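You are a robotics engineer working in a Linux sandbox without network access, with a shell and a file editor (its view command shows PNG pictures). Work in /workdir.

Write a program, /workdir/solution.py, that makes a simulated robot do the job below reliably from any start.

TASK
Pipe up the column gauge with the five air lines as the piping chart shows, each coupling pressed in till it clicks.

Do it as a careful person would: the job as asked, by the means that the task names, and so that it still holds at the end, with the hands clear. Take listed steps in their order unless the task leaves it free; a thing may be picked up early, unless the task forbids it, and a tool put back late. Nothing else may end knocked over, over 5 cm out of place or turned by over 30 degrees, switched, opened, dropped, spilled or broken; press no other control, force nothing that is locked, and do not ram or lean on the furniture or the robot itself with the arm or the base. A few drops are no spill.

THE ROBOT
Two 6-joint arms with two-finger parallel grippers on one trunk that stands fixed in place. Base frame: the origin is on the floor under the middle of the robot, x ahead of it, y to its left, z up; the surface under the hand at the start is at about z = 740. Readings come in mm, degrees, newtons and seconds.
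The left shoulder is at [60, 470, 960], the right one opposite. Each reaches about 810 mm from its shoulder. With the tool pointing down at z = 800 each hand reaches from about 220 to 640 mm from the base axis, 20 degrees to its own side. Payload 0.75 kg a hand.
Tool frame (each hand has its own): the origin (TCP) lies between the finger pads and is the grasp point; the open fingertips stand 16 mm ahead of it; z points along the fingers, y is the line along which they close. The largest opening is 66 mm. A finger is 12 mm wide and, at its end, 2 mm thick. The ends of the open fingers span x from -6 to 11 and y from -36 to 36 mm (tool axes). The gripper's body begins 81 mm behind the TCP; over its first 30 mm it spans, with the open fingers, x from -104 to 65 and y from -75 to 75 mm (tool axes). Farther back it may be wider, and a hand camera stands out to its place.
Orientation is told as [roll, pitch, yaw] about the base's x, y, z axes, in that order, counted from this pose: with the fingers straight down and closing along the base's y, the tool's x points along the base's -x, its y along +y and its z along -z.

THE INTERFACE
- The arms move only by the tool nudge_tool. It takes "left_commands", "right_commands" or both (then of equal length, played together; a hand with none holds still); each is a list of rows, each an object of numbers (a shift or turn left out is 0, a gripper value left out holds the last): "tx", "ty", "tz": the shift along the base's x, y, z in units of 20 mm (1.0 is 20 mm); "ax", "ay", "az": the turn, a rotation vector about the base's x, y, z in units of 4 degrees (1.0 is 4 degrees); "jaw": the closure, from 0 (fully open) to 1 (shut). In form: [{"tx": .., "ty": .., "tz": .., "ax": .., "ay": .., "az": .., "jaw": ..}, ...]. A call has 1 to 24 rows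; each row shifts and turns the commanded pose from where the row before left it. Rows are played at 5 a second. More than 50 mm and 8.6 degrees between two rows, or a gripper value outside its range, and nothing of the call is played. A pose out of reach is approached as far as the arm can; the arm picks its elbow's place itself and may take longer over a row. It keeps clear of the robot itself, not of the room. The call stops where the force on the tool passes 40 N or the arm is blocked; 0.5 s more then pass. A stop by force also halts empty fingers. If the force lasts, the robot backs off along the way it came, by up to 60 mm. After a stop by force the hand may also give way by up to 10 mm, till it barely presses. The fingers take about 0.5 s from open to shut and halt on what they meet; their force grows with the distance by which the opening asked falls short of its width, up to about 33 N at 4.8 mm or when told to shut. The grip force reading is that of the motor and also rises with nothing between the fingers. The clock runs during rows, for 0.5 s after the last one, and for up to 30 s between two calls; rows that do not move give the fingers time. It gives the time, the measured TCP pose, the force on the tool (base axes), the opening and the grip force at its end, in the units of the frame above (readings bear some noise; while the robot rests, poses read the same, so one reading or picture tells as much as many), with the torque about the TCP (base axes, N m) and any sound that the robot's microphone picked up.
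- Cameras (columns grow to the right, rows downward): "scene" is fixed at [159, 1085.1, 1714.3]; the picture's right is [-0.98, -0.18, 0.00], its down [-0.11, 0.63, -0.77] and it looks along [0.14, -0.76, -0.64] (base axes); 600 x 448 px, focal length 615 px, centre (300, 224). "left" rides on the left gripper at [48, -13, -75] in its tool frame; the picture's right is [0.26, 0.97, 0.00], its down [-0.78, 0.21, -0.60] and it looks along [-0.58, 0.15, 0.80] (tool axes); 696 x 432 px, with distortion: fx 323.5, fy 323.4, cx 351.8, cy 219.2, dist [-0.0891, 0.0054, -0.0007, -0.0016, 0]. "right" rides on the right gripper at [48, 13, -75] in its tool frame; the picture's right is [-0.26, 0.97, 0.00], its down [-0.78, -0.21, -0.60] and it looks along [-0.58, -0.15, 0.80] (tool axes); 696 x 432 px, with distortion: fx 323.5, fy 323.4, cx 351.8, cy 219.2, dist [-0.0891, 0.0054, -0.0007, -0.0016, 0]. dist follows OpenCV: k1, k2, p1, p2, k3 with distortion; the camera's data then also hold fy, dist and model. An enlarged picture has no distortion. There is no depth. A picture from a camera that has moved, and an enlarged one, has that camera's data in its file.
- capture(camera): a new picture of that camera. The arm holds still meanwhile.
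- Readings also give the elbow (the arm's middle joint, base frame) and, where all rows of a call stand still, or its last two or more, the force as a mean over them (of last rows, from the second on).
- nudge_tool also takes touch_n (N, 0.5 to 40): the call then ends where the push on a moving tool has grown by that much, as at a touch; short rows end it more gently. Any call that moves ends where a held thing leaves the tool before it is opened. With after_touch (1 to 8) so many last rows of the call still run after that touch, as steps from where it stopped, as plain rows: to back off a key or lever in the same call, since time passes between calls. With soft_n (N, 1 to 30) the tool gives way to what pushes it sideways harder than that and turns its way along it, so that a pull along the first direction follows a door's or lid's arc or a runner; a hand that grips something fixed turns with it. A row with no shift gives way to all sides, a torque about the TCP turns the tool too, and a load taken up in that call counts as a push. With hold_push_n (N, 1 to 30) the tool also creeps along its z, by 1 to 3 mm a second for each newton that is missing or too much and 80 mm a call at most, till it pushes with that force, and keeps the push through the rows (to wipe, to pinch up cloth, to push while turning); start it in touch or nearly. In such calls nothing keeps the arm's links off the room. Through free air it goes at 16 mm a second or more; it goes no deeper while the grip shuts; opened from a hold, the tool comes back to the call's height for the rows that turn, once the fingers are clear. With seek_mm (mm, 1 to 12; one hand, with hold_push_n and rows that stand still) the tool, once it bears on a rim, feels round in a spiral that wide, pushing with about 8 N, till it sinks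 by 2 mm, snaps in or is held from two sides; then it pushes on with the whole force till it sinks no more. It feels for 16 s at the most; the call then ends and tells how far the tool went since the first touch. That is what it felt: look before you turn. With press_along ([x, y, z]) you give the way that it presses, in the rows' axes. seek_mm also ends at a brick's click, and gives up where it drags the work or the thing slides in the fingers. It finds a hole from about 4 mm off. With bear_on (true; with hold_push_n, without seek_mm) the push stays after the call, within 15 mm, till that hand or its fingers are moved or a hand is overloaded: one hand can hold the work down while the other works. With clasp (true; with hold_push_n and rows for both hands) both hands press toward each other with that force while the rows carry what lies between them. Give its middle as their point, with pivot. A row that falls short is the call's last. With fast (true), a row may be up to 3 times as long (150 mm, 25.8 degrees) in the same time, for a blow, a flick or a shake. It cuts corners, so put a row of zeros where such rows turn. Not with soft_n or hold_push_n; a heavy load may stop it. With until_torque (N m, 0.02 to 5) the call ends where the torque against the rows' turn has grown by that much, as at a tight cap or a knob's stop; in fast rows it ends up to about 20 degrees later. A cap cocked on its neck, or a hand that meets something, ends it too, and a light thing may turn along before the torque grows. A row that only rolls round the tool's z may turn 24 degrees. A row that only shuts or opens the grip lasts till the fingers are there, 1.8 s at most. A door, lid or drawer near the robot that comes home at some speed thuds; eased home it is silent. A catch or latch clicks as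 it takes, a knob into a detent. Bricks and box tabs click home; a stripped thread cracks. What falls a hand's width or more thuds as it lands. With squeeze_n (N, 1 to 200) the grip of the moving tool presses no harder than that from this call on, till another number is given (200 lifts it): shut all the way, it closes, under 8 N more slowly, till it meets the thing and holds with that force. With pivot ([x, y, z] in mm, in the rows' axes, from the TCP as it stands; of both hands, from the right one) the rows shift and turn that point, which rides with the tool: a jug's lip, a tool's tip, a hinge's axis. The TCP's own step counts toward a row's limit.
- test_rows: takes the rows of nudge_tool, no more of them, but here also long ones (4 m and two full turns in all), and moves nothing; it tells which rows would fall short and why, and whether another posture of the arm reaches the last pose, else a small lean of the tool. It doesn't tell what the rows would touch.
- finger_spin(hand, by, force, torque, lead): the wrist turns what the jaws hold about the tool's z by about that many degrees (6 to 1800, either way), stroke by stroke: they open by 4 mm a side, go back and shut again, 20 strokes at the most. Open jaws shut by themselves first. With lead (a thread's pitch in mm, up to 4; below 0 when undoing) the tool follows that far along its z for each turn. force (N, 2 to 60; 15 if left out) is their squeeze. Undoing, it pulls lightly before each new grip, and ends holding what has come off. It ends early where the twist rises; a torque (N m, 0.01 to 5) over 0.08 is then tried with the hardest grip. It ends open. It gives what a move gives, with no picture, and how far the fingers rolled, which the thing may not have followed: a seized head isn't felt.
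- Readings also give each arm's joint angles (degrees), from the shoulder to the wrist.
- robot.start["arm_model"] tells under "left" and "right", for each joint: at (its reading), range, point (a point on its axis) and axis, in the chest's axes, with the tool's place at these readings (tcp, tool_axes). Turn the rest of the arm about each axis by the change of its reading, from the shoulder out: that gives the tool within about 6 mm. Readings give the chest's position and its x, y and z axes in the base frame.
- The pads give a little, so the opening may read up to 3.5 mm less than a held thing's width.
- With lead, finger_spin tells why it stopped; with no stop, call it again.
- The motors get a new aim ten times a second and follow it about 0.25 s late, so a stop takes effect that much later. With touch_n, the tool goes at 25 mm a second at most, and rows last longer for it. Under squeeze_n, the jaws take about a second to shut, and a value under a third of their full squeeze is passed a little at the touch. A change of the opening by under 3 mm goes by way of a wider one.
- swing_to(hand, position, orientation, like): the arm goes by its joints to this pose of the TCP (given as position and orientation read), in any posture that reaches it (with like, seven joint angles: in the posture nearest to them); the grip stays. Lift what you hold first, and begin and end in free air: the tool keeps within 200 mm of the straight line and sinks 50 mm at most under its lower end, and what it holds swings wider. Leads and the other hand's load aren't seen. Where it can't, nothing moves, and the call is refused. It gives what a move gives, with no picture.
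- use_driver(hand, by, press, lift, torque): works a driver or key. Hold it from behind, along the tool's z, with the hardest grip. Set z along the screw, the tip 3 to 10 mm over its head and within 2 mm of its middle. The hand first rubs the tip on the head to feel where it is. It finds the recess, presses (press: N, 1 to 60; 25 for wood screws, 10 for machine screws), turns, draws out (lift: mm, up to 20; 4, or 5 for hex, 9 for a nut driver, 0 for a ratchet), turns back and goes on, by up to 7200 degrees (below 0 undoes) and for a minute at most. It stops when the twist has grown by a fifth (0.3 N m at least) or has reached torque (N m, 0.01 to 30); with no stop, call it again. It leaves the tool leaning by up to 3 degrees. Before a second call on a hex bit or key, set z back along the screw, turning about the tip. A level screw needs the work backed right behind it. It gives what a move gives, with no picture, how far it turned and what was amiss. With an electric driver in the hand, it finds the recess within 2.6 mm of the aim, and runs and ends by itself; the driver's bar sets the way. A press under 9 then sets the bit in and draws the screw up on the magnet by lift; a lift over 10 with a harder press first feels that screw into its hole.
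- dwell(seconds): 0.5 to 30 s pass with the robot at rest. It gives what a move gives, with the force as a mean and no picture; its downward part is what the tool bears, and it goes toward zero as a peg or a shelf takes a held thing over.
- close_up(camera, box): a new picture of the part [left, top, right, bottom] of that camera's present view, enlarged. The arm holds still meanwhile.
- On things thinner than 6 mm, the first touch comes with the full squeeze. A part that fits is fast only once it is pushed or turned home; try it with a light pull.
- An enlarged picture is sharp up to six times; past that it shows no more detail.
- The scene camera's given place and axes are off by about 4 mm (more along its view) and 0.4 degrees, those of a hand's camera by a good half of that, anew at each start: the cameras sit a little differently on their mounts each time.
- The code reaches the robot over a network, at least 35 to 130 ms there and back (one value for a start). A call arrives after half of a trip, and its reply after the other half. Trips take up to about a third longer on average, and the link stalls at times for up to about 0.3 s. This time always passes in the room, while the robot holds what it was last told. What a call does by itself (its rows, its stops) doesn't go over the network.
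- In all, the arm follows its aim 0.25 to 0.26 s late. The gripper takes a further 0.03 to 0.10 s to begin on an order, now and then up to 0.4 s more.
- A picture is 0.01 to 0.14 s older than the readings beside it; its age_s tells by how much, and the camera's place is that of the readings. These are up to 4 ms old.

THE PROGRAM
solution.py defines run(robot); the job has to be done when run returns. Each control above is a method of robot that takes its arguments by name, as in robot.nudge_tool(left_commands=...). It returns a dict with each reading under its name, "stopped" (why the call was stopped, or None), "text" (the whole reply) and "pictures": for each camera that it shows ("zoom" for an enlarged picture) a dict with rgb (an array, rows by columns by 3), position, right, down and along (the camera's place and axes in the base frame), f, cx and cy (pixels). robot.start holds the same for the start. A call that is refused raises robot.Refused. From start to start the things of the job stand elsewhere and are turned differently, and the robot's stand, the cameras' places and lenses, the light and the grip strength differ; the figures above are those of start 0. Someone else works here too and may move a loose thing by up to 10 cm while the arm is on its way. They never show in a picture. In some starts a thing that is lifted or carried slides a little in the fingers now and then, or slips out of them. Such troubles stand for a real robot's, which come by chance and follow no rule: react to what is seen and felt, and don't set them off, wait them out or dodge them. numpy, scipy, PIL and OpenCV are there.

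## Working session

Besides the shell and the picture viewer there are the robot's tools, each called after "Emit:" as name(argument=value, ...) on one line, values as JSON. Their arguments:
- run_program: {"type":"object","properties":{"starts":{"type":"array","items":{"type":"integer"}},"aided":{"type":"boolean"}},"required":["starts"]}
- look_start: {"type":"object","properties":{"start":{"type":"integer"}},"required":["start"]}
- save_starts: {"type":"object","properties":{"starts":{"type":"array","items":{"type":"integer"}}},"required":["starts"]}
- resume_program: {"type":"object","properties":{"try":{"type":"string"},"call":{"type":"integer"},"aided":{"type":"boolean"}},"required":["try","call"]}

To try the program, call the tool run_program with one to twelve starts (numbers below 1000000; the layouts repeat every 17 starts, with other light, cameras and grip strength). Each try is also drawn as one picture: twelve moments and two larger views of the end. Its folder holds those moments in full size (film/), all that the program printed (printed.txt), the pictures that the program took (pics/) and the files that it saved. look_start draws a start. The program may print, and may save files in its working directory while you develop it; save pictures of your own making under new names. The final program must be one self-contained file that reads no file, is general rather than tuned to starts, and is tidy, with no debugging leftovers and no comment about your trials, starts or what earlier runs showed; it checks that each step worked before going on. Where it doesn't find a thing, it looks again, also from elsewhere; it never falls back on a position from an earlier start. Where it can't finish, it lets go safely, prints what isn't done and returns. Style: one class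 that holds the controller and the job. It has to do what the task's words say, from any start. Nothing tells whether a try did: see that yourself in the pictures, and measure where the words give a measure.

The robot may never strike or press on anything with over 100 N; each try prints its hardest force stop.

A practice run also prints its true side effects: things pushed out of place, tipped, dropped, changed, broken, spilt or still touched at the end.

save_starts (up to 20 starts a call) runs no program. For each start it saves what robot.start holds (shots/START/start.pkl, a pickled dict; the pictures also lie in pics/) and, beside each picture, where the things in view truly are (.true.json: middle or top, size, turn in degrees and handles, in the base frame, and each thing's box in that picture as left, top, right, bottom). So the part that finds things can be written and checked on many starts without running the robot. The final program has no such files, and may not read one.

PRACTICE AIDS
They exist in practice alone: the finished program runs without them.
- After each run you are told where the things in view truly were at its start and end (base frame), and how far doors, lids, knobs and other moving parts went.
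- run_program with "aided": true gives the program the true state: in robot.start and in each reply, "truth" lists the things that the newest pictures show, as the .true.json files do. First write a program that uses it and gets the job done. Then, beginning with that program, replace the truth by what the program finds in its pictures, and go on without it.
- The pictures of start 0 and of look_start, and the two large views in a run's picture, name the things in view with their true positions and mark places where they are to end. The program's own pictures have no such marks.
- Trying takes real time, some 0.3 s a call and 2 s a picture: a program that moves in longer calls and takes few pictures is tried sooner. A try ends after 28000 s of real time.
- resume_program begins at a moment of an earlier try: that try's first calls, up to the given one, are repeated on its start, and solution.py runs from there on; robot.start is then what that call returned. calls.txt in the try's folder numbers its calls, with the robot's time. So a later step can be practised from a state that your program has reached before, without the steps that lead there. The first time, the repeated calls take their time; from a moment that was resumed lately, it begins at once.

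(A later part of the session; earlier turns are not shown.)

```bash
cd /workdir && sed -n 232,420p src/c_job.py
```

```text
    def read_table(self, tops):
        untouched = [colour for colour in CHART if len(self.free_ports(colour)) == 2]
        whole = join_tops(tops, self.row_origin[:2] + [-320, -600], (290, 1240), untouched)
        found = []
        for top in tops:
            for colour in filter(self.free_ports, CHART):
                for end in find_couplings(top, colour):
                    end.score *= 1 - 0.3 * ramp(norm((end.p - top.eye)[:2]), 250, 500)
                    found.append(end)
        self.loose = {colour: [] for colour in CHART}
        for end in sorted(found, key=lambda end: -end.score * 0.5**len(self.misses_at(end))):
            x, y, _ = self.from_row(end.p)
            if (TABLE_FRONT - 20 < x < BLOCK_FRONT + 10 and abs(y - 20) < 600
                    and len(self.loose[end.colour]) < len(self.free_ports(end.colour))
                    and all(norm(end.p - other.p) > (35 if other.colour == end.colour else 9) for other in self.ends())):
                self.loose[end.colour].append(end)
        self.read_hoses(whole)
        dbg_survey(self, whole, tops)  #D

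    def read_hoses(self, whole):
        """Follow each unfinished line, and see which lies on which and how much room each coupling has."""
        courses = {}
        for colour in filter(self.free_ports, CHART):
            tips = [self.port(port)[:2] for port in CHART[colour] if port in self.seated]
            tips = hose_tips(whole, colour, tips + [(end.p - 17 * level(end.yaw))[:2] for end in self.loose[colour]])
            if len(tips) == 2:
                courses[colour] = trace_hose(whole, colour, tips)
        self.crossings = find_crossings(whole, courses, self.loose)
        self.courses = {colour: course + whole.corner for colour, course in courses.items()}
        self.strands = find_strands(whole)
        for colour, course in self.courses.items():
            self.strands[colour] = self.strands[colour][cdist(self.strands[colour], course).min(1) < 7]
        if "black" not in courses:
            self.strands["black"] = np.zeros((0, 2))
        for end in self.ends():
            body = end.p[:2] + patch(range(-20, 10, 2), (-6, -2, 2, 6)) @ turn([0, 0, -end.yaw])[:2, :2]
            self.strands[end.colour] = np.r_[self.strands[end.colour], body]
        for end in self.ends():
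            end.clearance = clearance(self.strands, end.colour, end.p, end.yaw)

    def ends(self):
        return [end for ends in self.loose.values() for end in ends]

    def misses_at(self, end):
        """The hands that have failed to take this coupling where it lies."""
        return [hand for colour, p, hand in self.missed_grips if colour == end.colour and norm(p - end.p) < 30]

    # ------------------------------------------------------------------------------------------ planning

    def port(self, name):
        return self.row_origin + PORTS[name] * self.row_axes[:, 1]

    def from_row(self, points):
        return (points - self.row_origin) @ self.row_axes

    def collides(self, tcp, axes):
        """Whether the hand would meet the blocks, a seated coupling or what stands behind the ports."""
        if self.row_origin is None:
            return False
        x, y, z = self.from_row(tcp + HAND @ axes.T).T
        tops = np.select([x > 70, x > 32, x > BLOCK_FRONT - 6], [250, 75, 2], -np.inf)
        tops[(np.abs(y - 30) > 430) & (x < 70)] = -np.inf
        for port in self.seated:
            tops[np.hypot(x, y - PORTS[port]) < 20] = 34
        return bool(np.any(z < tops))

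    def plan_grip(self, hand, centre, yaw, lean=GRIP_LEAN, skews=(0, 6, -6, 12, -12, 17, -17), tilt=0):
        """How this hand can grip a lying coupling, or None."""
        for skew in skews:
            grip = SimpleNamespace(skew=skew, lean=lean, tilt=tilt)
            tcp, axes = grip_pose(centre, yaw, grip)
            low, high = posture(hand, tcp, axes), posture(hand, tcp + 90 * UP, axes)
            if (low and high and low.twist < 166 and abs(low.spin - high.spin) < 50
                    and not self.collides(tcp - 0.8 * tilt * self.row_axes[:, 0], axes)):
                grip.cost = abs(wrap(2 * skew)) / 2 + tilt + 0.4 * max(low.reach - 560, 0) + max(15 - min(low.bend, high.bend), 0)
                return grip
        return None

    def plan_plug(self, hand, port):
        """The tool's yaw for pressing a coupling into this port and how far ahead the hand lines up, or None."""
        best = None
        for azimuth in range(-60, 61, 5):
            yaw = bearing(self.row_axes[:, 0]) + 180 + azimuth
            axes = tool_axes(yaw, GRIP_LEAN - 90)
            tcp = self.port(port) + 28 * UP - 10 * level(yaw + 180)
            there = posture(hand, tcp, axes)
            for ahead in (130, 100, 70):
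                before = posture(hand, tcp + 50 * UP - ahead * self.row_axes[:, 0], axes)
                if there and before and before.reach > 230 and abs(there.spin - before.spin) < 60 and not self.collides(tcp, axes):
                    cost = (0.15 * abs(azimuth) + 0.6 * max(38 - there.bend, 0) + 0.5 * max(20 - before.bend, 0)
                            + 0.3 * max(there.reach - 550, 0) + 0.5 * max(abs(there.spin) - 155, 0) + 0.1 * (130 - ahead)
                            + 12 * sum(miss[:2] == (port, hand) and abs(wrap(miss[2] - yaw)) < 15 for miss in self.missed_ports))
                    if best is None or cost < best.cost:
                        best = SimpleNamespace(yaw=yaw, ahead=ahead, cost=cost)
                    break
        return best

    def readiness(self, centre, yaw, ports, plugs):
        """The cost of taking a coupling from such a place straight to one of these ports; inf if no hand can."""
        costs = [np.inf]
        for hand in SIDE:
            ways = [plugs[hand, port].cost for port in ports if plugs[hand, port]]
            grip = ways and self.plan_grip(hand, centre, yaw)
            if grip:
                costs.append(grip.cost + min(ways))
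        return min(costs)

    def spots(self):
        """Places on the table, well away from its edges and from the blocks."""
        return [self.row_origin + self.row_axes @ [x, y, LYING_Z - NUT_Z]
                for x in range(TABLE_FRONT + 45, -100, 35) for y in range(-490, 531, 40)]

    def prospect(self, colour, place, port, far_port, plugs):
        """How well the far end will lie once the first is in its port: the hose turns it and pushes it outward."""
        out = (place - self.port(port)) * [1, 1, 0]
        pushed = self.port(port) + unit(out) * (LINE_LENGTH[colour] - ARCH)
        brink = norm(out) < LINE_LENGTH[colour] - 150 and self.from_row(pushed)[0] < TABLE_FRONT + 25
        cramped = ramp(self.from_row(place)[0], BLOCK_FRONT - 60, BLOCK_FRONT - 30)
        return min(self.readiness(place, bearing(out), [far_port], plugs), 40) + 80 * brink + 40 * cramped

    def plan_drag(self, hand, far, port, far_port, plugs):
        """Where the first end has to be carried on its way, so that the far end comes to lie well: (cost, place)."""
        length = LINE_LENGTH[far.colour]
        best = (np.inf, None)
        if norm((far.p - self.port(port))[:2]) < length - 60:
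            best = (0.6 * self.prospect(far.colour, far.p, port, far_port, plugs), None)
        span = np.sqrt(length**2 - (CARRY_Z - LYING_Z)**2)
        for spot in self.spots():
            pull = norm(far.p - spot) - span
            lands, yaw = spot + span * unit(far.p - spot), bearing(far.p - spot)
            if pull < 20 or norm((lands - self.port(port))[:2]) > length - 90 or self.from_row(lands)[0] > -85:
                continue
            way = spot + (CARRY_Z - LYING_Z) * UP
            if 8 + pull / 25 < best[0] and posture(hand, way, tool_axes(yaw + 180, 0)):
                cost = (8 + pull / 25 + 0.6 * self.prospect(far.colour, lands, port, far_port, plugs)
                        + 4 * min(clutter(self.strands, far.colour, lands, 30), 4)
                        + 0.03 * max(self.from_row(way)[0] + 170, 0))
                best = min(best, (cost, SimpleNamespace(p=way, yaw=yaw + 180)), key=lambda pair: pair[0])
        return best

    def anchor(self, end):
        """Where the rest of a line is seated or lies, and how far from there this end is best laid down."""
        length, tether = LINE_LENGTH[end.colour], self.tether(end.colour)
        others = [other.p for other in self.loose[end.colour] if other is not end]
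        if tether or others:
            return (tether[0], tether[1] - ARCH) if tether else (others[0], length - 30)
        tip = np.r_[self.courses.get(end.colour, [end.p[:2]])[-1], LYING_Z]
        return tip, min(norm(end.p - tip) + 40, length)

    def plan_lay_down(self, hand, end, grip, plugs):
        """A clear place to which this hand can move a coupling and from which it can be plugged: (cost, place)."""
        free, tether = self.free_ports(end.colour), self.tether(end.colour)
        source, stretch = self.anchor(end)
        margin = 150 if len(self.loose[end.colour]) < len(free) == 2 else min(1.5 * end.tail, 130)
        best = (np.inf, None)
        for spot in self.spots():
            if norm(spot - end.p) < 45 + end.tail or tether and norm(spot - source) > tether[1] - 30:
                continue
            cost = (norm(spot - end.p) / 40 + 0.05 * max(min(norm(spot - self.port(port)) for port in free) - 200, 0)
                    + 15 * sum(norm(spot - tried) < 50 for tried in self.moves[end.colour])
                    + 0.3 * max(TABLE_FRONT + margin - self.from_row(spot)[0], 0))
            natural = bearing(spot - source)
            cost += 0.15 * max(stretch - norm(spot - source), 0) + 0.3 * max(abs(wrap(natural - end.yaw)) - 90, 0)
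            for twist in (0, 30, -30, 60, -60):
                held = spot - end.tail * level(natural + twist)
                ahead = self.from_row(held)[0]
                if cost + abs(twist) / 10 > best[0] or not TABLE_FRONT + 30 < ahead < BLOCK_FRONT - 40:
                    continue
                there = self.plan_grip(hand, held, natural + twist, grip.lean, [grip.skew])
                if there:
                    ready = [min(self.readiness(spot, natural + twist / 3 + swing, free, plugs), 70) for swing in (-18, 18)]
                    total = (cost + abs(twist) / 10 + there.cost + np.mean(ready)
                             + 8 * min(clutter(self.strands, end.colour, spot, 35), 6))
                    place = SimpleNamespace(p=spot, held=held, yaw=natural + twist)
                    best = min(best, (total, place), key=lambda pair: pair[0])
                    break
        return best

    def tether(self, colour):
        """The seated end of a line and how far from it the other end may be carried, or None."""
        for port in CHART[colour]:
            if port in self.seated:
                return self.port(port) + 30 * UP, LINE_LENGTH[colour] - 50
        return None

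    def trouble(self, hand, end):
        """How badly a coupling lies: among other lines, poorly seen, or missed before."""
        misses = self.misses_at(end)
        crowding = 80 if end.clearance < 5 else 40 * ramp(end.clearance, 13, 8)
```

```bash
cd /workdir && sed -n 420,670p src/c_job.py
```

```text
        crowding = 80 if end.clearance < 5 else 40 * ramp(end.clearance, 13, 8)
        return crowding + 20 * len(misses) + 15 * misses.count(hand) + 120 * max(0.55 - end.score, 0)

    def depth(self, colour):
        """Lines are taken from the top of the heap, so that none drags another along."""
        return (45 if len(self.free_ports(colour)) == 2 else 80) * min(sum(lower == colour for _, lower in self.crossings), 2)

    def hindrance(self, colour, port, far):
        """How much the hose would be in the way afterwards: slack on the table, or a loop across free ports."""
        if len(self.free_ports(colour)) == 1:
            right, left = sorted(PORTS[name] for name in CHART[colour])
            return 18 * sum(right < PORTS[name] < left for name in PORTS if name not in self.seated)
        slack = LINE_LENGTH[colour] - norm((far.p - self.port(port))[:2]) if far else 0
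        return 10 + 0.25 * max(slack - 130, 0) + 0.03 * max(-PORTS[port], 0)

    def plugging_steps(self, hand, end, plugs):
        grip, free = self.plan_grip(hand, end.p, end.yaw), self.free_ports(end.colour)
        far = next((other for other in self.loose[end.colour] if other is not end), None)
        for port in free:
            if not grip or not plugs[hand, port]:
                continue
            cost, drag = 0, None
            if len(free) == 2:
                far_port = free[1 - free.index(port)]
                cost, drag = self.plan_drag(hand, far, port, far_port, plugs) if far else (60, None)
                cost += 25 * bool(far and (end.p - far.p) @ (self.port(port) - self.port(far_port)) < 0)
            cost += self.trouble(hand, end) + grip.cost + 0.5 * plugs[hand, port].cost
            cost += 15 * sum(miss[0] == port for miss in self.missed_ports)
            rank = self.depth(end.colour) + self.hindrance(end.colour, port, far)
            yield SimpleNamespace(cost=cost, rank=rank, hand=hand, end=end, grip=grip, port=port, plug=plugs[hand, port], drag=drag)

    def moving_steps(self, hand, end, plugs):
        """A coupling may be moved with any grip; among other lines or after a miss an upright one is surest."""
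        upright = self.misses_at(end) or end.clearance < 11 or end.tail
        leans = (0, 18, GRIP_LEAN, -15) if upright else (GRIP_LEAN, 18, 0, -15)
        lone = len(self.loose[end.colour]) < len(self.free_ports(end.colour)) == 2
        for about in (0, 180):
            for tilt, lean in product((0, GRIP_TILT), leans):
                grip = self.plan_grip(hand, end.p, end.yaw, lean, about + np.array([0, 10, -10]), tilt)
                cost, spot = self.plan_lay_down(hand, end, grip, plugs) if grip else (np.inf, None)
                if spot:
                    cost = 45 + 0.7 * self.trouble(hand, end) + grip.cost + 0.5 * cost + about / 20 + 40 * lone
                    rank = 0.5 * self.depth(end.colour) + 15 * len(self.moves[end.colour])
                    yield SimpleNamespace(cost=cost, rank=rank, hand=hand, end=end, grip=grip, port=None, spot=spot)
                    break

    def hose_grips(self, colour):
        """Places on a hose by which its far end can be fetched; each stands in for a coupling with that tail."""
        course = self.courses.get(colour, np.zeros((0, 2)))
        start = ARCH - 20 if self.tether(colour) else 17
        for k in range(len(course) - 25, 10, -25):
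            along = start + np.linalg.norm(np.diff(course[:k:5], axis=0), axis=1).sum()
            p, yaw = np.r_[course[k], LYING_Z], bearing(course[k + 10] - course[k - 10])
            tail = max(LINE_LENGTH[colour] - along, 40)
            if TABLE_FRONT + 20 < self.from_row(p)[0] < BLOCK_FRONT - 30 and along > 2.4 * start and tail < 260:
                yield SimpleNamespace(colour=colour, p=p, yaw=yaw, tail=tail, score=0.5 - tail / 800,
                                      clearance=clearance(self.strands, colour, p, yaw) - 4)

    def choose(self):
        """The next step: plug a coupling that lies well, else move one to a better place, if need be by its hose."""
        plugs = {(hand, port): self.plan_plug(hand, port) for hand in SIDE for port in PORTS}

        def steps_of(kind, ends):
            return [step for end in ends for hand in SIDE for step in kind(hand, end, plugs) if step.cost < np.inf]

        steps = steps_of(self.plugging_steps, self.ends())
        if not any(step.cost + self.depth(step.end.colour) < 45 for step in steps):
            steps += steps_of(self.moving_steps, self.ends())
            for colour in CHART:
                usable = {id(step.end) for step in steps if step.end.colour == colour and len(self.misses_at(step.end)) < 3}
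                if len(usable) < min(len(self.free_ports(colour)), 1):
                    steps += steps_of(self.moving_steps, self.hose_grips(colour))
        dbg_steps(self, steps)  #D
        return min(steps, key=lambda step: step.cost + step.rank, default=None)

    # ------------------------------------------------------------------------------------------ handling

    def locate_lying(self, hand, end):
        """Find a coupling anew, from over the place where it was seen; None if it is gone."""
        view = self.picture_of(hand, end.p + 67 * STAR[[0, 1, 3, 4]])
        top = top_view(view, end.p[2])
        found = [other for other in find_couplings(top, end.colour) if norm(other.p - end.p) < 65]
        if not found:
            dbg_top(self, top, found, save=True)  #D
            return None
        best = max(found, key=lambda other: other.score - 0.003 * norm(other.p - end.p))
        dbg("   lying %.2f" % best.score, best.p - end.p)  #D
        return best if fit_lying(view, best, range(-14, 15, 7), 3) or best.score > 0.5 else None

    def approach(self, hand, end, grip):
        tcp, axes = grip_pose(end.p, end.yaw, grip)
        over = np.r_[tcp[:2] - 1.8 * grip.tilt * self.row_axes[:2, 0], CARRY_Z - 20]
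        if grip.tilt:
            return self.travel(hand, over - [60, 0, 0], end.yaw + grip.skew, grip.lean, opening=FULL_OPENING) and self.move(hand, over, axes, rest=1)
        return self.travel(hand, over, end.yaw + grip.skew, grip.lean, opening=FULL_OPENING)

    def hover(self, hand, end, grip):
        """Bring the open fingers close over a lying coupling. Gives the tool's pose for gripping it, or None."""
        for _ in range(3):
            if not self.approach(hand, end, grip):
                return None
            planned, end = end, self.locate_lying(hand, end)
            if end and norm((end.p - planned.p)[:2]) < 35 and abs(wrap(end.yaw - planned.yaw)) < 20:
                break
            if not (end and self.plan_grip(hand, end.p, end.yaw, grip.lean, [grip.skew], grip.tilt)):
                return None
        tcp, axes = grip_pose(end.p, end.yaw, grip)
        self.move(hand, tcp + 55 * UP, axes, opening=LOOK_OPENING)
        if not self.come_down(hand, tcp, axes, (42, 32) if grip.tilt else (35, 22), within=2.5):
            return None
        view = self.picture_of(hand, end.p + 34 * STAR[[0, 1, 3, 4]])
        if not fit_lying(view, end, (-4, 0, 4), 8):
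            fit_lying(view, end, (-10, -5, 0, 5, 10), 17)
        return grip_pose(end.p, end.yaw, grip)

    def pick(self, hand, end, grip):
        """Grip a lying coupling, sliding the fingers down close beside it, and lift it. True if it is held."""
        goal = self.hover(hand, end, grip)
        if not goal:
            return False
        tcp, axes = goal
        self.move(hand, tcp + (34 if grip.tilt else 18) * UP, axes, opening=PICK_OPENING, rest=1)
        if grip.tilt:
            tcp = self.rake(hand, tcp, axes)
        elif not self.come_down(hand, tcp, axes, (13, 8), within=1.2, touch_n=15):
            return False
        self.set_fingers(hand, SNUG_OPENING)
        for touch in (6, 11):
            self.move(hand, tcp - 5 * UP, axes, step=5, touch_n=touch)
            dbg("   touch", self.pose(hand)[0] - tcp, self.reading["stopped"] is not None, self.reading[hand + "_contact_force"])  #D
            if self.pose(hand)[0][2] < tcp[2] + 3:
                break
        if self.pose(hand)[0][2] > tcp[2] + 7:
            return False
        self.set_fingers(hand, 0)
        dbg("   width", self.opening(hand))  #D
        lifted = self.holds(hand) and self.rise(hand, step=15) and self.holds(hand)
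        if not lifted: dbg("   then", self.opening(hand))  #D
        return lifted

    def rake(self, hand, tcp, axes):
        """Feel down a block's front, then draw the coupling between the fingers away from it. Gives the new place."""
        front = -self.row_axes[:, 0]
        for aside in (1, 3, 5, 7):
            self.come_down(hand, tcp + aside * front, axes, (38, 33), within=1.2, touch_n=10)
            self.move(hand, tcp + aside * front + 12 * UP, step=5, touch_n=6)
            dbg("   rake", aside, self.pose(hand)[0] - tcp, self.reading["stopped"] is not None)  #D
            if self.pose(hand)[0][2] < tcp[2] + 18:
                break
        self.move(hand, tcp + aside * front, step=5, touch_n=5)
        dbg("   rake", self.pose(hand)[0] - tcp, self.reading["stopped"] is not None)  #D
        self.shift(hand, 30 * front, step=6)
        return np.r_[self.pose(hand)[0][:2], tcp[2]]

    def pick_hose(self, hand, end, grip):
        """Grip a hose where it lies on the table, and lift it. True if it is held."""
        if not self.approach(hand, end, grip):
            return False
        place = end.p
        for height in (45, 30):
            top = top_view(self.picture_of(hand, place + 45 * STAR[[0, 1, 3, 4]]), TABLE_Z + 3)
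            points = find_strands(top)[end.colour]
            dbg_top(self, top, [], save=True)  #D
            if len(points) < 10:
                return False
            nearest = points[cdist(points, [place[:2]]).argmin()]
            place = np.r_[points[cdist(points, [nearest])[:, 0] < 8].mean(0), LYING_Z]
            tcp, axes = grip_pose(place, end.yaw, grip)
            dbg("   hose", place - end.p)  #D
            if norm(place - end.p) > 40 or not self.come_down(hand, tcp, axes, (height + 10, height), within=2):
                return False
        self.set_fingers(hand, 24)
        self.come_down(hand, tcp, axes, (18,), touch_n=10)
        for touch in (6, 9):
            self.move(hand, tcp - 18 * UP, axes, step=5, touch_n=touch)
            dbg("   touch", self.pose(hand)[0] - tcp, self.reading["stopped"] is not None, self.reading[hand + "_contact_force"])  #D
        self.set_fingers(hand, 0)
        dbg("   width", self.opening(hand))  #D
        return self.opening(hand) > 1 and self.rise(hand, CARRY_Z + 20, step=15) and self.opening(hand) > 1

    def lay_down(self, hand, spot, grip, tether):
        tcp, axes = grip_pose(spot.held, spot.yaw, variant(grip, tilt=0))
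        if self.travel(hand, np.r_[tcp[:2], CARRY_Z], spot.yaw + grip.skew, grip.lean, tether, step=30):
            self.move(hand, tcp + 25 * UP, axes, step=20)
            self.move(hand, tcp - 10 * UP, step=5, touch_n=6)

    def measure_held(self, hand):
        """See how the coupling sits in the fingers. False if it can't be pressed in like that."""
        tcp, axes = self.pose(hand)
        nominal, middle = NOMINAL_HOLD[1], np.array([0, 0, 11.6])
        frame = np.r_[middle + 31 * nominal[:, 2] + 9 * STAR, middle - 4 * nominal[:, 2] + 7 * STAR]
        view = self.picture_of(hand, tcp + frame @ axes.T)
        swivels = [view.axes @ nominal @ turn([0, swivel, 0]) for swivel in range(-18, 19, 6)]
        fits = []
        for back in (GRIP_BACK, 0):
            groups = [[(view.tcp + view.axes @ [0, 0, z] + back * R[:, 2], R) for R in swivels] for z in range(5, 18, 3)]
            fits.append(fit_coupling(view, groups, 7))
            if fits[0].share > 0.6:
                break
        fit = max(fits, key=lambda fit: fit.share)
        held = (fit.p - view.tcp) @ view.axes, view.axes.T @ fit.R
        dbg("   held %.2f" % fit.share, held[0], turn_of(held[1]))  #D
        if fit.share > 0.45:
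            self.held = held
        return fit.share > 0.5 and norm(turn_of(nominal.T @ held[1])) < 18

    def nose(self):
        """The tip of the held coupling, in the tool frame."""
        return self.held[0] + HALF_LENGTH * self.held[1][:, 2]

    def locate_port(self, hand, place, leaning, span):
        """Look at a port's nut: where the nose has to go, how level things seem to lean, if a hose is in the way."""
        tcp, axes = self.pose(hand)
        points = place - 3 * UP + (10 + span) * STAR
        if span < 8:
            points = np.r_[points, tcp + axes @ self.held[0] + 5 * STAR]
        view = self.picture_of(hand, points)
        if span < 8:
            before = view.tcp + view.axes @ self.held[0], view.axes @ self.held[1]
            fit = fit_outline(view, coupling_outline, before, (1, 1, 1, 2, 2, 0.01))
            dbg("   drift %.2f" % fit.share, (fit.p - before[0]) @ view.axes, turn_of(before[1].T @ fit.R))  #D
            if fit.share > 0.45:
                self.held = (fit.p - view.tcp) @ view.axes, view.axes.T @ fit.R
            elif not self.measure_held(hand):
                return None
        nut = fit_nut(view, place, leaning @ self.row_axes, span)
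        dbg("   nut %.2f" % nut.share, nut.p - place, turn_of(nut.R))  #D
        if nut.share < 0.55 or norm(nut.p - place) > 1.3 * span + 5:
            return None
        leaning = nut.R @ self.row_axes.T
        tip = view.tcp + view.axes @ self.nose()
        covered = span < 20 and hose_at_nut(view, nut, tip)
        if covered > 0.45: dbg("   covered %.2f" % covered)  #D
        return SimpleNamespace(p=tip + (nut.p - tip) @ leaning, leaning=leaning, covered=covered > 0.62)

    def aim(self, hand, place, leaning):
        """The tool's pose with the nose's tip at a place and the coupling upright."""
        axes = self.pose(hand)[1]
        axes = turn(np.degrees(np.cross(axes @ self.held[1][:, 2], -leaning[:, 2]))) @ axes
        return place - axes @ self.nose(), axes

    def line_up(self, hand, port, plan, tether=None):
        over = self.port(port) - plan.ahead * self.row_axes[:, 0] + 80 * UP
        return self.travel(hand, over, plan.yaw, GRIP_LEAN - 90, tether, step=30)

    def sight_port(self, hand, port, plan, span):
        """Look for a port's nut, from up to three sides, near where this hand found the nearest other port."""
        known = self.port_offsets[hand]
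        place = self.port(port) + (known[min(known, key=lambda other: abs(PORTS[other] - PORTS[port]))] if known else 0)
        frame = np.array([level(plan.yaw), level(plan.yaw + 90), UP]).T
        for stand in ((18 + span, 16, 24), (18 + span, -16, 24), (span, 0, 30)):
```

```bash
cd /workdir && cat src/a_geometry.py && cat src/d_dev.py && cat x/e7.py
```

```text
"""Pipe up the column gauge: press the ten couplings of five air lines into the ports that the chart names.

Lengths are in mm and angles in degrees, in the base frame unless said otherwise.
"""
from itertools import permutations, product
from types import SimpleNamespace

import cv2
import numpy as np
from scipy.optimize import least_squares
from scipy.sparse import csr_matrix
from scipy.sparse.csgraph import dijkstra
from scipy.spatial.distance import cdist
from scipy.spatial.transform import Rotation

# The piping chart, and each line's length between the middles of its couplings.
CHART = {"black": ("BLOW", "A"), "blue": ("B", "AIR"), "yellow": ("1", "RING"),
         "red": ("2", "BORE"), "green": ("3", "WIDTH")}
LINE_LENGTH = {"black": 345, "blue": 363, "yellow": 563, "red": 423, "green": 543}

# The ports are hex nuts in one row; each is given by its distance to the left of port 2.
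PORTS = {"BLOW": 417.5, "A": 303, "B": 248.5, "AIR": 120, "1": 60, "2": 0, "3": -60,
         "BORE": -175, "RING": -265, "WIDTH": -355}
LONE_PORTS = {"left": ("BLOW",), "right": ("BORE", "RING", "WIDTH")}      # far from their neighbours

TABLE_Z = 740
NUT_Z = TABLE_Z + 42
CARRY_Z = TABLE_Z + 130
BLOCK_FRONT, TABLE_FRONT = -33, -290     # ahead of the row of ports

# A coupling: brass nose, steel sleeve, coloured collar. Its frame has z toward the nose.
HALF_LENGTH, RADIUS, NOSE_RADIUS, NOSE_LENGTH, SLEEVE_END = 21.5, 7, 3.4, 13, 25
LYING_Z = TABLE_Z + RADIUS
ARCH = 110                               # of a line's length goes into the arch over a seated coupling

# A coupling is gripped this far behind its middle, with the fingers leaning toward its nose, so that
# the hand's camera sees both the nose and the port while it is pressed in.
GRIP_BACK, GRIP_LEAN = 8, 33
GRIP_TILT = 20                                   # sideways, for a coupling that lies close along a block
NOMINAL_HOLD = np.array([7.0, 0, 15]), Rotation.from_euler("y", 90 - GRIP_LEAN, degrees=True).as_matrix()
FINGER_CORNER = np.array([11.0, 0, 16])          # the lowest point of the fingers while they press
GRIP_PUSH = 13                                   # N; beyond this a coupling may slide in the grip
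FULL_OPENING, LOOK_OPENING, PICK_OPENING, SNUG_OPENING, HOSE_OPENING = 66, 36, 19, 15, 6.5

SIDE, OTHER = {"left": 1, "right": -1}, {"left": "right", "right": "left"}
HAND_LENGTH = 199.7                                         # from the wrist to the TCP
JOINT_STIFFNESS = np.array([200, 240, 160, 90, 90, 30])     # N m per radian, from the shoulder out
UP = np.array([0, 0, 1.0])
STAR = np.r_[np.eye(3), -np.eye(3)]


def unit(v):
    return v / np.linalg.norm(v, axis=-1, keepdims=True)


def norm(v):
    return float(np.linalg.norm(v))


def wrap(angle):
    return (angle + 180) % 360 - 180


def ramp(x, zero, one):
    return np.clip((x - zero) / (one - zero), 0, 1)


def variant(thing, **changes):
    return SimpleNamespace(**{**vars(thing), **changes})


def turn(vector):
    return cv2.Rodrigues(np.radians(np.asarray(vector, float)))[0]


def turn_of(axes):
    return np.degrees(Rotation.from_matrix(axes).as_rotvec())


def level(yaw):
    return np.array([np.cos(np.radians(yaw)), np.sin(np.radians(yaw)), 0])


def bearing(v):
    return float(np.degrees(np.arctan2(v[1], v[0])))


def row_of(shift, swing):
    """A shift and a turn as a row of nudge_tool."""
    return dict(zip(("tx", "ty", "tz", "ax", "ay", "az"), np.r_[shift / 20, swing / 4].tolist()))


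def tool_axes(yaw, lean):
    """Tool axes with level fingers: x points toward yaw, and z leans that way from straight down."""
    a, s, c = level(yaw), np.sin(np.radians(lean)), np.cos(np.radians(lean))
    return np.array([c * a + s * UP, [a[1], -a[0], 0], s * a - c * UP]).T


def yaw_and_lean(axes):
    yaw = bearing([-axes[1, 1], axes[0, 1]])
    return yaw, float(np.degrees(np.arctan2(axes[:, 2] @ level(yaw), -axes[2, 2])))


def grip_pose(centre, yaw, grip):
    """The tool's pose when its fingertips touch the table beside a lying coupling; a tilt is away from the blocks."""
    axes, along = tool_axes(yaw + grip.skew, grip.lean), level(yaw)
    drop = -min(axes[2] @ [x, 0, 16] for x in (-6, 11))
    offset = -GRIP_BACK * along - axes[:, 2] * (drop - RADIUS) / -axes[2, 2]
    tilt = -grip.tilt * along[1]
    return centre + turn(tilt * along) @ offset + 0.14 * abs(tilt) * UP, turn(tilt * along) @ axes


def shoulder(hand):
    return np.array([60, 470 * SIDE[hand], 960.0])


def posture(hand, tcp, axes):
    """The wrist's reach and its three joint angles at a pose, or None if the arm can't take it."""
    wrist = tcp - HAND_LENGTH * axes[:, 2] - shoulder(hand)
    reach, upper, fore = norm(wrist), 306, 300
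    corners = tcp + HAND @ axes.T
    if not 190 < reach < 594 or np.any((corners[:, 0] < 182) & (corners[:, 2] < 885)):
        return None
    slope = np.degrees(np.arctan2(np.hypot(wrist[0], wrist[1]), wrist[2]))
    lift = slope - np.degrees(np.arccos((upper**2 + reach**2 - fore**2) / (2 * upper * reach))) - 11.3
    pitch = slope + np.degrees(np.arccos((fore**2 + reach**2 - upper**2) / (2 * fore * reach)))
    m = (turn([0, 0, bearing(wrist)]) @ turn([0, pitch, 0])).T @ axes
    roll, spin = bearing(m[:, 2]), bearing([-m[2, 0], m[2, 1]])
    bend = np.degrees(np.arccos(np.clip(m[2, 2], -1, 1)))
    if lift > 62 or bend > 118 or max(abs(roll), abs(spin)) > 171:
        return None
    twist = max(abs(spin), abs(wrap(roll + spin)) * (bend < 20))     # a straight wrist turns by its last joint alone
    return SimpleNamespace(reach=reach, roll=roll, bend=bend, spin=spin, twist=twist)


def finger_points(opening, side):
    return np.array([(x, side * (opening / 2 + y), z)
                     for z, back, front, thick in ((16, -6, 11, 2), (-10, -12, 17, 9), (-35, -19, 24, 15), (-60, -25, 32, 20))
                     for x in (back, front) for y in (0, thick)])


def hand_points(opening):
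    """Corners of the fingers, the rail and the camera housings, in the tool frame."""
    half = np.array([(22, 75, -81), (-22, 75, -81), (22, 75, -110), (-22, 75, -110), (22, 45, -81), (-22, 45, -81),
                     (-104, 25, -100), (-112, 25, -135), (-62, 25, -118), (66, 24, -82), (56, 24, -68)])
    half = np.r_[half, finger_points(opening, 1)]
    return np.r_[half, half * [1, -1, 1]]


HAND = hand_points(25)


# ---- development only ----
import pickle, time, traceback
np.set_printoptions(precision=1, suppress=True, linewidth=200)
DEV = SimpleNamespace(n=0, pic=0, truth={}, me=None, tops=[], t0=time.time(), states=[])
def dbg(*a):
    with open('log.txt', 'a') as f: print(*[('%.1f' % x if isinstance(x, float) else x) for x in a], file=f)
def dbg_call(me, name, args, reply):
    DEV.n += 1; DEV.me = me
    if reply.get('truth') is not None and name in ('close_up', 'capture'): DEV.seen = reply['truth']; DEV.all = getattr(DEV, 'all', []) + reply['truth']
    s = reply.get('stopped')
    if s and 'touch_n' not in args and 'seek_mm' not in args: dbg('   STOP call', DEV.n, s[:110])
    if 'out of reach' in reply.get('text', ''): dbg('   REACH call', DEV.n, [l for l in reply['text'].split('\n') if 'out of reach' in l][0][:120])
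    if reply.get('heard') and reply['heard'] != 'snap': dbg('   HEARD call', DEV.n, reply['heard'])
def dbg_fit(view, fit):
    pixels, good = fit.pixels, fit.good
    if getattr(view, 'im', None) is None: view.im = view.rgb[..., ::-1].copy()
    for u, g in zip(pixels, good): cv2.circle(view.im, (int(np.clip(u[0], -99, 999) * 16), int(np.clip(u[1], -99, 999) * 16)), 14, (0, 255, 0) if g else (0, 0, 255), -1, cv2.LINE_AA, 4)
    cv2.putText(view.im, str(DEV.n), (5, 22), 0, .7, (255, 0, 255), 2)
    cv2.imwrite('fit%03d.jpg' % DEV.n, view.im)
def dbg_top(me, top, found, save=False):
    if save: cv2.imwrite('lost%03d.jpg' % DEV.n, top.rgb[::-1, ::-1, ::-1].astype(np.uint8))
    else: DEV.tops.append(top)
def dbg_survey(me, whole, tops):
    im = whole.rgb[::-1, ::-1, ::-1].astype(np.uint8).copy(); lo = whole.corner; px = lambda p: (int(1239 - p[1] + lo[1]), int(289 - p[0] + lo[0])); out = []
    for c, ends in me.loose.items():
        for e in ends:
            cv2.line(im, px(e.p + 24 * level(e.yaw)), px(e.p + 45 * level(e.yaw)), (255, 0, 255), 1); cv2.putText(im, '%s%.1f/%.0f' % (c[:3], e.score, e.clearance), px(e.p + [-22, 30, 0]), 0, .4, (255, 0, 255), 1)
            T = [t['centre'] for t in getattr(DEV, 'all', []) if t['name'] == c + ' coupling']
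            out.append('%s(%.0f,%.0f,%.0f s%.2f c%.0f%s)' % (c[:3], *e.p[:2], e.yaw, e.score, e.clearance, ' e%.0f' % min(norm(e.p - t) for t in T) if T else ''))
    DEV.all = []
    for c, course in me.courses.items():
        for p in course[::12]: cv2.circle(im, px(p + [8, 0]), 1, (255, 0, 255), -1)
    cv2.putText(im, str(DEV.n), (5, 22), 0, .7, (255, 0, 255), 2); cv2.imwrite('map%03d.jpg' % DEV.n, im)
    dbg('SURVEY call', DEV.n, 't=%.0f real %.0f' % (me.reading['clock'], time.time() - DEV.t0), *out, *['%s>%s' % (a[:3], b[:3]) for a, b in me.crossings])
    pickle.dump({k: v for k, v in me.__dict__.items() if k not in ('robot', 'reading')}, open('state%03d.pkl' % DEV.n, 'wb'))
def dbg_steps(me, steps):
    for s in sorted(steps, key=lambda s: s.cost + s.rank)[:1]:
        dbg('STEP', s.hand, s.end.colour, s.end.p[:2], '->', s.port or (s.spot and (s.spot.p[:2], round(s.spot.yaw))), 'cost', float(s.cost), 'rank', s.rank, 'lean', s.grip.lean, 'skew', s.grip.skew, 'tilt', s.grip.tilt, 'tail', round(s.end.tail),
            *(('az', float(wrap(s.plug.yaw - 180)), 'ahead', s.plug.ahead, 'drag', s.drag and s.drag.p[:2]) if s.port else ()))
def dbg_scene(me, X, half=130):
    v = DEV.scene; u = project(v, X); w = min(v.f[0] * half / ((X - v.p) @ v.R[:, 2]), 299); h = w * 448 / 600; u = np.clip(u, [w, h], [600 - w, 448 - h])
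    r = me.call('close_up', camera='scene', box=[float(b) for b in (u[0] - w, u[1] - h, u[0] + w, u[1] + h)]); cv2.imwrite('scene%03d.jpg' % DEV.n, r['pictures']['zoom']['rgb'][..., ::-1])
def run(robot):
    DEV.scene = make_view(robot.start['pictures']['scene'])
    me = GaugePiper(robot)
    try:
        me.run()
        me.survey()
        dbg('RESULT', len(me.seated), 'misses', len(me.missed_grips), len(me.missed_ports)); print('RESULT', len(me.seated), 'misses', len(me.missed_grips), len(me.missed_ports))
    except Exception: dbg(traceback.format_exc()); print(traceback.format_exc())


DEV.k = 0
def pipe_up(me):
    plugs = {(hand, port): me.plan_plug(hand, port) for hand in SIDE for port in PORTS}
    for hand, pickend, x in (('right', min, -53), ('left', max, -49)):
        me.survey()
        end = pickend(me.loose['yellow'], key=lambda e: e.p[1])
        grip = me.plan_grip(hand, end.p, end.yaw) or me.plan_grip(hand, end.p, end.yaw, 0)
        me.park(OTHER[hand])
        if not grip or not me.pick(hand, end, grip): dbg('no pick'); me.let_go(hand); continue
        names = ('3', 'RING') if hand == 'right' else ('AIR', 'A')
        y = min((PORTS[n] for n in names), key=lambda y: abs(y - me.from_row(end.p)[1]))
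        spot = me.row_origin + me.row_axes @ [x, y, LYING_Z - NUT_Z]; yaw = 90 * SIDE[hand]
        tcp, axes = grip_pose(spot, yaw, variant(grip, tilt=20))
        me.travel(hand, np.r_[tcp[:2] - [70, 0], CARRY_Z], yaw + grip.skew, grip.lean)
        me.move(hand, tcp + [-25, 0, 50], axes, step=20); me.move(hand, tcp + [-25, 0, 8], axes, step=10); me.move(hand, tcp + [22, 0, 8], axes, step=5, touch_n=6)
        me.shift(hand, [-1, 0, -14], step=5, touch_n=6); me.set_fingers(hand, 18); me.shift(hand, -60 * axes[:, 2], step=10); me.rise(hand)
        for _ in range(2):
            me.survey()
            end = min(me.ends(), key=lambda e: norm(e.p - spot)); dbg('NEAR', me.from_row(end.p), end.yaw)
            steps = [s for h in SIDE for s in me.moving_steps(h, end, plugs)]
            if not steps: dbg('no steps'); continue
            dbg_steps(me, steps); n = len(me.missed_grips)
            me.carry_out(min(steps, key=lambda s: s.cost + s.rank))
            if n == len(me.missed_grips): break
GaugePiper.pipe_up = pipe_up
```

```bash
cd /workdir && ls runs | tail -30 && ls runs/024* | head -20; for d in runs/024*; do echo == $d; grep -A14 NEAR $d/log.txt | cut -c1-170 | head -34; done | head -150
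```

```text
022_start1
022_start12
022_start18
022_start19
022_start2
022_start5
022_start7
022_start9
023_start10
023_start13
023_start14
023_start15
023_start16
023_start22
023_start26
023_start35
023_start36
023_start37
023_start45
023_start46
024_start0
024_start12
024_start14
024_start2
024_start3
024_start4
025_start0
025_start12
025_start14
025_start2
runs/024_start0:
calls.txt
film
film.png
fit018.jpg
fit022.jpg
fit051.jpg
fit055.jpg
fit082.jpg
fit086.jpg
fit120.jpg
fit124.jpg
log.txt
map015.jpg
map047.jpg
map079.jpg
map116.jpg
map155.jpg
pics
printed.txt
== runs/024_start0
NEAR [ -51.4 -264.6  -35. ] -97.1
STEP right yellow [ 483.8 -282.7] -> (array([ 395.7, -428.4]), -94) cost 67.8 rank 22.5 lean 33 skew 0 tilt 20 tail 0
   lying 1.00 [ 0.3 -4.5  0. ]
   fit 0.89 [-1.7  2.   5.1] 1.5
   down miss [-0.7 -1.  -0.2] 0
   fit 0.85 [ 0.6  1.2 -2.5] -0.7
   down miss [-0.9  0.4 -0.3] 0
   touch [ 1.7 -0.1 -0.8] True [-0.5, -0.8, -0.7]
   width 12.1
SURVEY call 79 t=86 real 240 bla(368,410,70 s0.88 c30 e10) bla(314,70,-97 s0.88 c30 e7) blu(324,-1,91 s0.96 c12 e3) blu(375,-359,-82 s0.87 c30 e3) yel(392,-432,-103 s1.00
   lying 0.96 [-1.2 -7.1  0. ]
   fit 0.95 [0.7 0.1 2.8] -2.3
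   down miss [ 1.5 -0.9  1.4] 0
   fit 0.93 [ 1.9  1.9 -1.5] 0.5
   down miss [ 1.2 -1.6  3.8] 3
--
NEAR [-44.6 123.3 -35. ] 75.6
STEP left yellow [489.4 105.3] -> (array([393.7, 171.6]), 90) cost 96.3 rank 37.5 lean 18 skew 10 tilt 20 tail 0
   lying 1.00 [-3.3 -0.1  0. ]
   fit 0.99 [ 1.9 -1.  -2.8] -2.5
   down miss [-1.   1.8 -1.8] 0
   fit 0.90 [ 2.3 -0.2  1. ] -0.0
   down miss [-0.4 -0.2  3.1] 3
   touch [ 2.4 -1.1  4.8] False [-3.2, 2.1, 3.1]
   touch [ 1.6 -1.5  2.7] True [-1.6, 2.6, 1.0]
   width 12.3
SURVEY call 155 t=175 real 448 bla(368,410,70 s0.89 c30 e10) bla(314,71,-97 s0.88 c30 e7) blu(324,-3,92 s0.94 c10 e4) blu(374,-358,-82 s0.92 c29 e5) yel(386,178,83 s0.99 
RESULT 0 misses 0 0
== runs/024_start12
NEAR [ -51.6 -264.2  -35. ] -91.6
STEP right yellow [ 484.6 -288.1] -> (array([ 396. , -433.8]), -96) cost 67.8 rank 0.0 lean 33 skew 0 tilt 20 tail 0
   lying 1.00 [-0.2  2.   0. ]
   fit 0.95 [-0.5  0.6  1.6] 0.2
   down miss [-1.8 -1.6 -2.5] 0
   fit 0.67 [ 0.8  0.5 -0.5] 0.1
   down miss [-0.5  0.  -0.2] 0
   touch [1.  0.8 6.5] True [-2.2, -1.7, 2.0]
   touch [0.8 1.2 6.1] True [-2.3, -1.1, 2.3]
   width 0.0
   then 0.0
  PICK FAILED
SURVEY call 77 t=80 real 205 bla(283,409,89 s0.91 c30 e8) bla(286,70,-88 s0.89 c30 e5) blu(382,-367,-96 s0.98 c30 e6) blu(441,-7,83 s0.60 c8 e3) yel(472,259,81 s0.97 c30 
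NEAR [ -44.5 -262.1  -35. ] -92.6
no steps
SURVEY call 87 t=89 real 228 bla(283,408,89 s0.94 c30 e9) bla(285,70,-88 s0.89 c30 e5) blu(382,-354,-96 s0.99 c30 e9) blu(440,-7,83 s0.59 c8 e4) yel(472,259,81 s0.99 c30 
   lying 1.00 [7.4 2.5 0. ]
   fit 0.97 [-0.6 -1.1  3.7] -0.4
   down miss [-0.3  0.5 -2.1] 0
   fit 0.95 [-4.3  0.1 -3.2] 0.3
   down miss [-0.2  0.6  0.8] 1
   touch [-0.1 -1.1 -3. ] False [-0.6, 2.0, 1.4]
   width 12.9
SURVEY call 120 t=129 real 311 bla(284,408,89 s0.92 c30 e9) bla(286,70,-90 s0.89 c30 e5) blu(382,-368,-96 s0.98 c30 e7) blu(439,-8,84 s0.60 c8 e4) yel(491,279,67 s1.00 c3
NEAR [-45.7 303.2 -35. ] 67.0
STEP left yellow [491.3 279.2] -> (array([397. , 326.2]), 99) cost 69.4 rank 0.0 lean 33 skew 0 tilt 20 tail 0
   lying 1.00 [ 0.8 -3.3  0. ]
   fit 0.97 [-1.1 -0.1  3. ] -0.5
   down miss [0.3 0.1 2.2] 1
   fit 0.98 [-2.5  1.8 -2.2] 0.2
   down miss [-0.9  0.8  0.6] 2
   touch [-1.2  1.3 -3.9] False [-2.0, 0.7, 1.4]
   width 12.9
SURVEY call 157 t=173 real 390 bla(283,408,89 s0.92 c30 e9) bla(286,71,-89 s0.89 c30 e4) blu(381,-367,-96 s0.99 c30 e7) blu(441,-13,85 s0.66 c9 e9) yel(396,328,90 s1.00 c
== runs/024_start14
NEAR [ -44.8 -262.2  -35. ] -90.5
no steps
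SURVEY call 57 t=58 real 156 bla(371,31,-90 s0.98 c7 e13) bla(315,369,109 s0.97 c30 e19) blu(273,-93,99 s1.00 c30 e12) blu(333,-450,-81 s1.00 c30 e9) yel(487,-277,-91 s1.
NEAR [ -41.2 -255.8  -35. ] -90.9
no steps
SURVEY call 67 t=67 real 176 bla(371,31,-91 s0.98 c7 e13) bla(315,368,109 s0.95 c30 e20) blu(273,-94,98 s1.00 c30 e12) blu(332,-448,-81 s1.00 c30 e11) yel(423,240,78 s1.0
   lying 0.99 [0.1 2.8 0. ]
   fit 0.94 [ 1.3  0.6 -5.3] -2.0
   down miss [-1.1  0.4  1.1] 1
   fit 0.87 [ 2.6  6.3 -0.4] 1.2
   down miss [0.2 0.5 1.5] 3
   touch [-0.2 -0.7 -2.9] False [-3.6, 2.9, 5.0]
   width 12.4
SURVEY call 103 t=111 real 262 bla(368,32,-86 s1.00 c9 e15) bla(314,368,109 s0.97 c30 e20) blu(330,-456,-81 s1.00 c30 e13) blu(271,-95,99 s1.00 c30 e14) yel(479,270,73 s1
NEAR [-45.8 291.9 -35. ] 73.0
STEP left yellow [478.5 270.3] -> (array([384.2, 287.7]), 100) cost 68.4 rank 0.0 lean 33 skew 0 tilt 20 tail 0
   lying 1.00 [-2.6 11.3  0. ]
   fit 0.81 [ 3.6  0.7 -6.9] -0.2
   down miss [-1.1  0.9 -0.2] 0
   fit 0.82 [3.4 2.7 1. ] -0.8
   down miss [0.1 0.2 1.5] 2
   touch [-0.   0.5 -2.9] False [-1.5, 1.6, 2.8]
   width 12.0
SURVEY call 139 t=155 real 334 bla(370,31,-85 s0.98 c8 e14) bla(315,370,109 s0.96 c30 e19) blu(330,-456,-81 s1.00 c30 e12) blu(272,-96,99 s1.00 c30 e13) yel(376,283,96 s1
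RESULT 0 misses 0 0
== runs/024_start2
NEAR [ -55.8 -266.9  -35. ] -72.6
STEP right yellow [ 432.7 -286.6] -> (array([ 313.3, -308.9]), -98) cost 66.9 rank 22.5 lean 33 skew 0 tilt 20 tail 0
   lying 1.00 [-3.7  3.5  0. ]
   fit 0.89 [ 2.3  0.1 -5.3] 1.4
   down miss [-1.9 -0.9 -0.5] 2
   fit 0.63 [ 0.8 -2.7 -5.4] -0.9
   fit 0.63 [ 0.8 -2.7 -5.5] -0.9
   down miss [-0.2  0.9  1.3] 0
   touch [ 1.1 -0.1  3.8] True [-2.0, 0.1, 5.3]
   touch [1.1 0.  3.8] True [-1.8, -2.0, 5.4]
   width 12.7
SURVEY call 86 t=96 real 247 bla(395,402,78 s0.96 c30 e4) bla(330,71,-101 s0.77 c11 e3) blu(366,-434,-91 s1.00 c30 e7) blu(391,-69,85 s1.00 c9 e2) yel(309,-316,-109 s1.00
   lying 0.79 [-2.9 -4.   0. ]
   fit 0.93 [-0.1 -0.5 -2. ] -1.4
   down miss [ 0.2 -0.2 -0.5] 0
--
NEAR [-47.4 305.5 -35. ] 93.5
STEP left yellow [445.1 285.7] -> (array([282.5, 291.3]), 94) cost 79.2 rank 37.5 lean 33 skew 180 tilt 20 tail 0
   lying 1.00 [-3.  10.3  0. ]
   fit 0.99 [-0.3  0.4  2.2] -0.1
   down miss [-0.2 -0.2 -0.1] 0
   fit 0.99 [-2.2  0.5 -2.4] 0.4
  PICK FAILED
SURVEY call 143 t=168 real 460 bla(334,67,-96 s1.00 c10 e1) bla(396,403,78 s0.91 c30 e4) blu(369,-431,-91 s1.00 c30 e4) blu(392,-67,84 s0.99 c26 e3) yel(327,-243,-99 s0.9
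NEAR [-46.9 306.3 -35. ] 94.0
STEP left yellow [445.6 286.5] -> (array([282.5, 291.3]), 95) cost 102.3 rank 37.5 lean -15 skew 0 tilt 20 tail 0
   lying 1.00 [1.1 0.2 0. ]
   fit 0.95 [-2.2  1.2  5.2] -0.2
   down miss [-1.6  0.7 -0.8] 1
   fit 0.85 [-0.5  1.7 -0.8] 0.4
  PICK FAILED
SURVEY call 171 t=200 real 515 bla(334,67,-98 s1.00 c10 e1) bla(396,403,78 s0.94 c30 e3) blu(366,-432,-91 s1.00 c30 e7) blu(392,-67,84 s1.00 c27 e3) yel(326,-242,-98 s0.9
RESULT 0 misses 2 0
== runs/024_start3
NEAR [ -92.  -292.1  -35. ] -105.2
STEP right yellow [ 493.4 -410. ] -> (array([ 445.1, -447.5]), -97) cost 54.8 rank 0.0 lean 33 skew 180 tilt 0 tail 0
   lying 1.00 [-2.8 -3.7  0. ]
   fit 0.94 [-0.  -0.4 -1.6] 2.2
   down miss [ 0.7 -0.1 -0.8] 0
   fit 0.86 [1.7 0.9 0.3] 0.0
   down miss [ 0.2 -0.2  0.1] 0
   touch [-0.2  1.3 -2.7] False [-3.1, -0.3, 5.7]
   width 12.8
SURVEY call 81 t=93 real 229 bla(460,396,75 s0.98 c30 e7) bla(375,66,-92 s0.94 c30 e4) blu(367,-413,-109 s1.00 c30 e13) blu(467,-71,81 s0.96 c21 e5) yel(435,-440,-117 s1.
no pick
SURVEY call 97 t=111 real 257 bla(460,397,75 s0.99 c30 e7) bla(374,63,-92 s0.85 c30 e1) blu(368,-425,-109 s1.00 c30 e3) blu(467,-70,81 s0.96 c21 e5) yel(437,-452,-117 s1.
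RESULT 0 misses 0 0
== runs/024_start4
NEAR [ -50.8 -255.6  -35. ] -65.0
STEP right yellow [ 531.7 -226.1] -> (array([ 477.1, -259.8]), -92) cost 68.1 rank 0.0 lean 33 skew 0 tilt 20 tail 0
   lying 1.00 [  5.6 -10.7   0. ]
   fit 0.98 [ 0.2 -0.1 -0.2] 0.2
   down miss [-1.2 -1.4 -1.9] 1
   fit 0.94 [1.9 2.  0.4] 0.3
   down miss [-0.5 -0.9  0.8] 1
   touch [-0.8 -1.1 -2.6] True [-2.7, -2.4, 1.4]
   width 12.7
SURVEY call 81 t=94 real 228 bla(360,188,-98 s1.00 c30 e4) bla(409,524,81 s0.95 c30 e8) blu(424,-328,-80 s1.00 c30 e7) blu(378,28,98 s0.95 c30 e6) yel(501,297,86 s1.00 c3
   lying 1.00 [-2.5 14.6  0. ]
```

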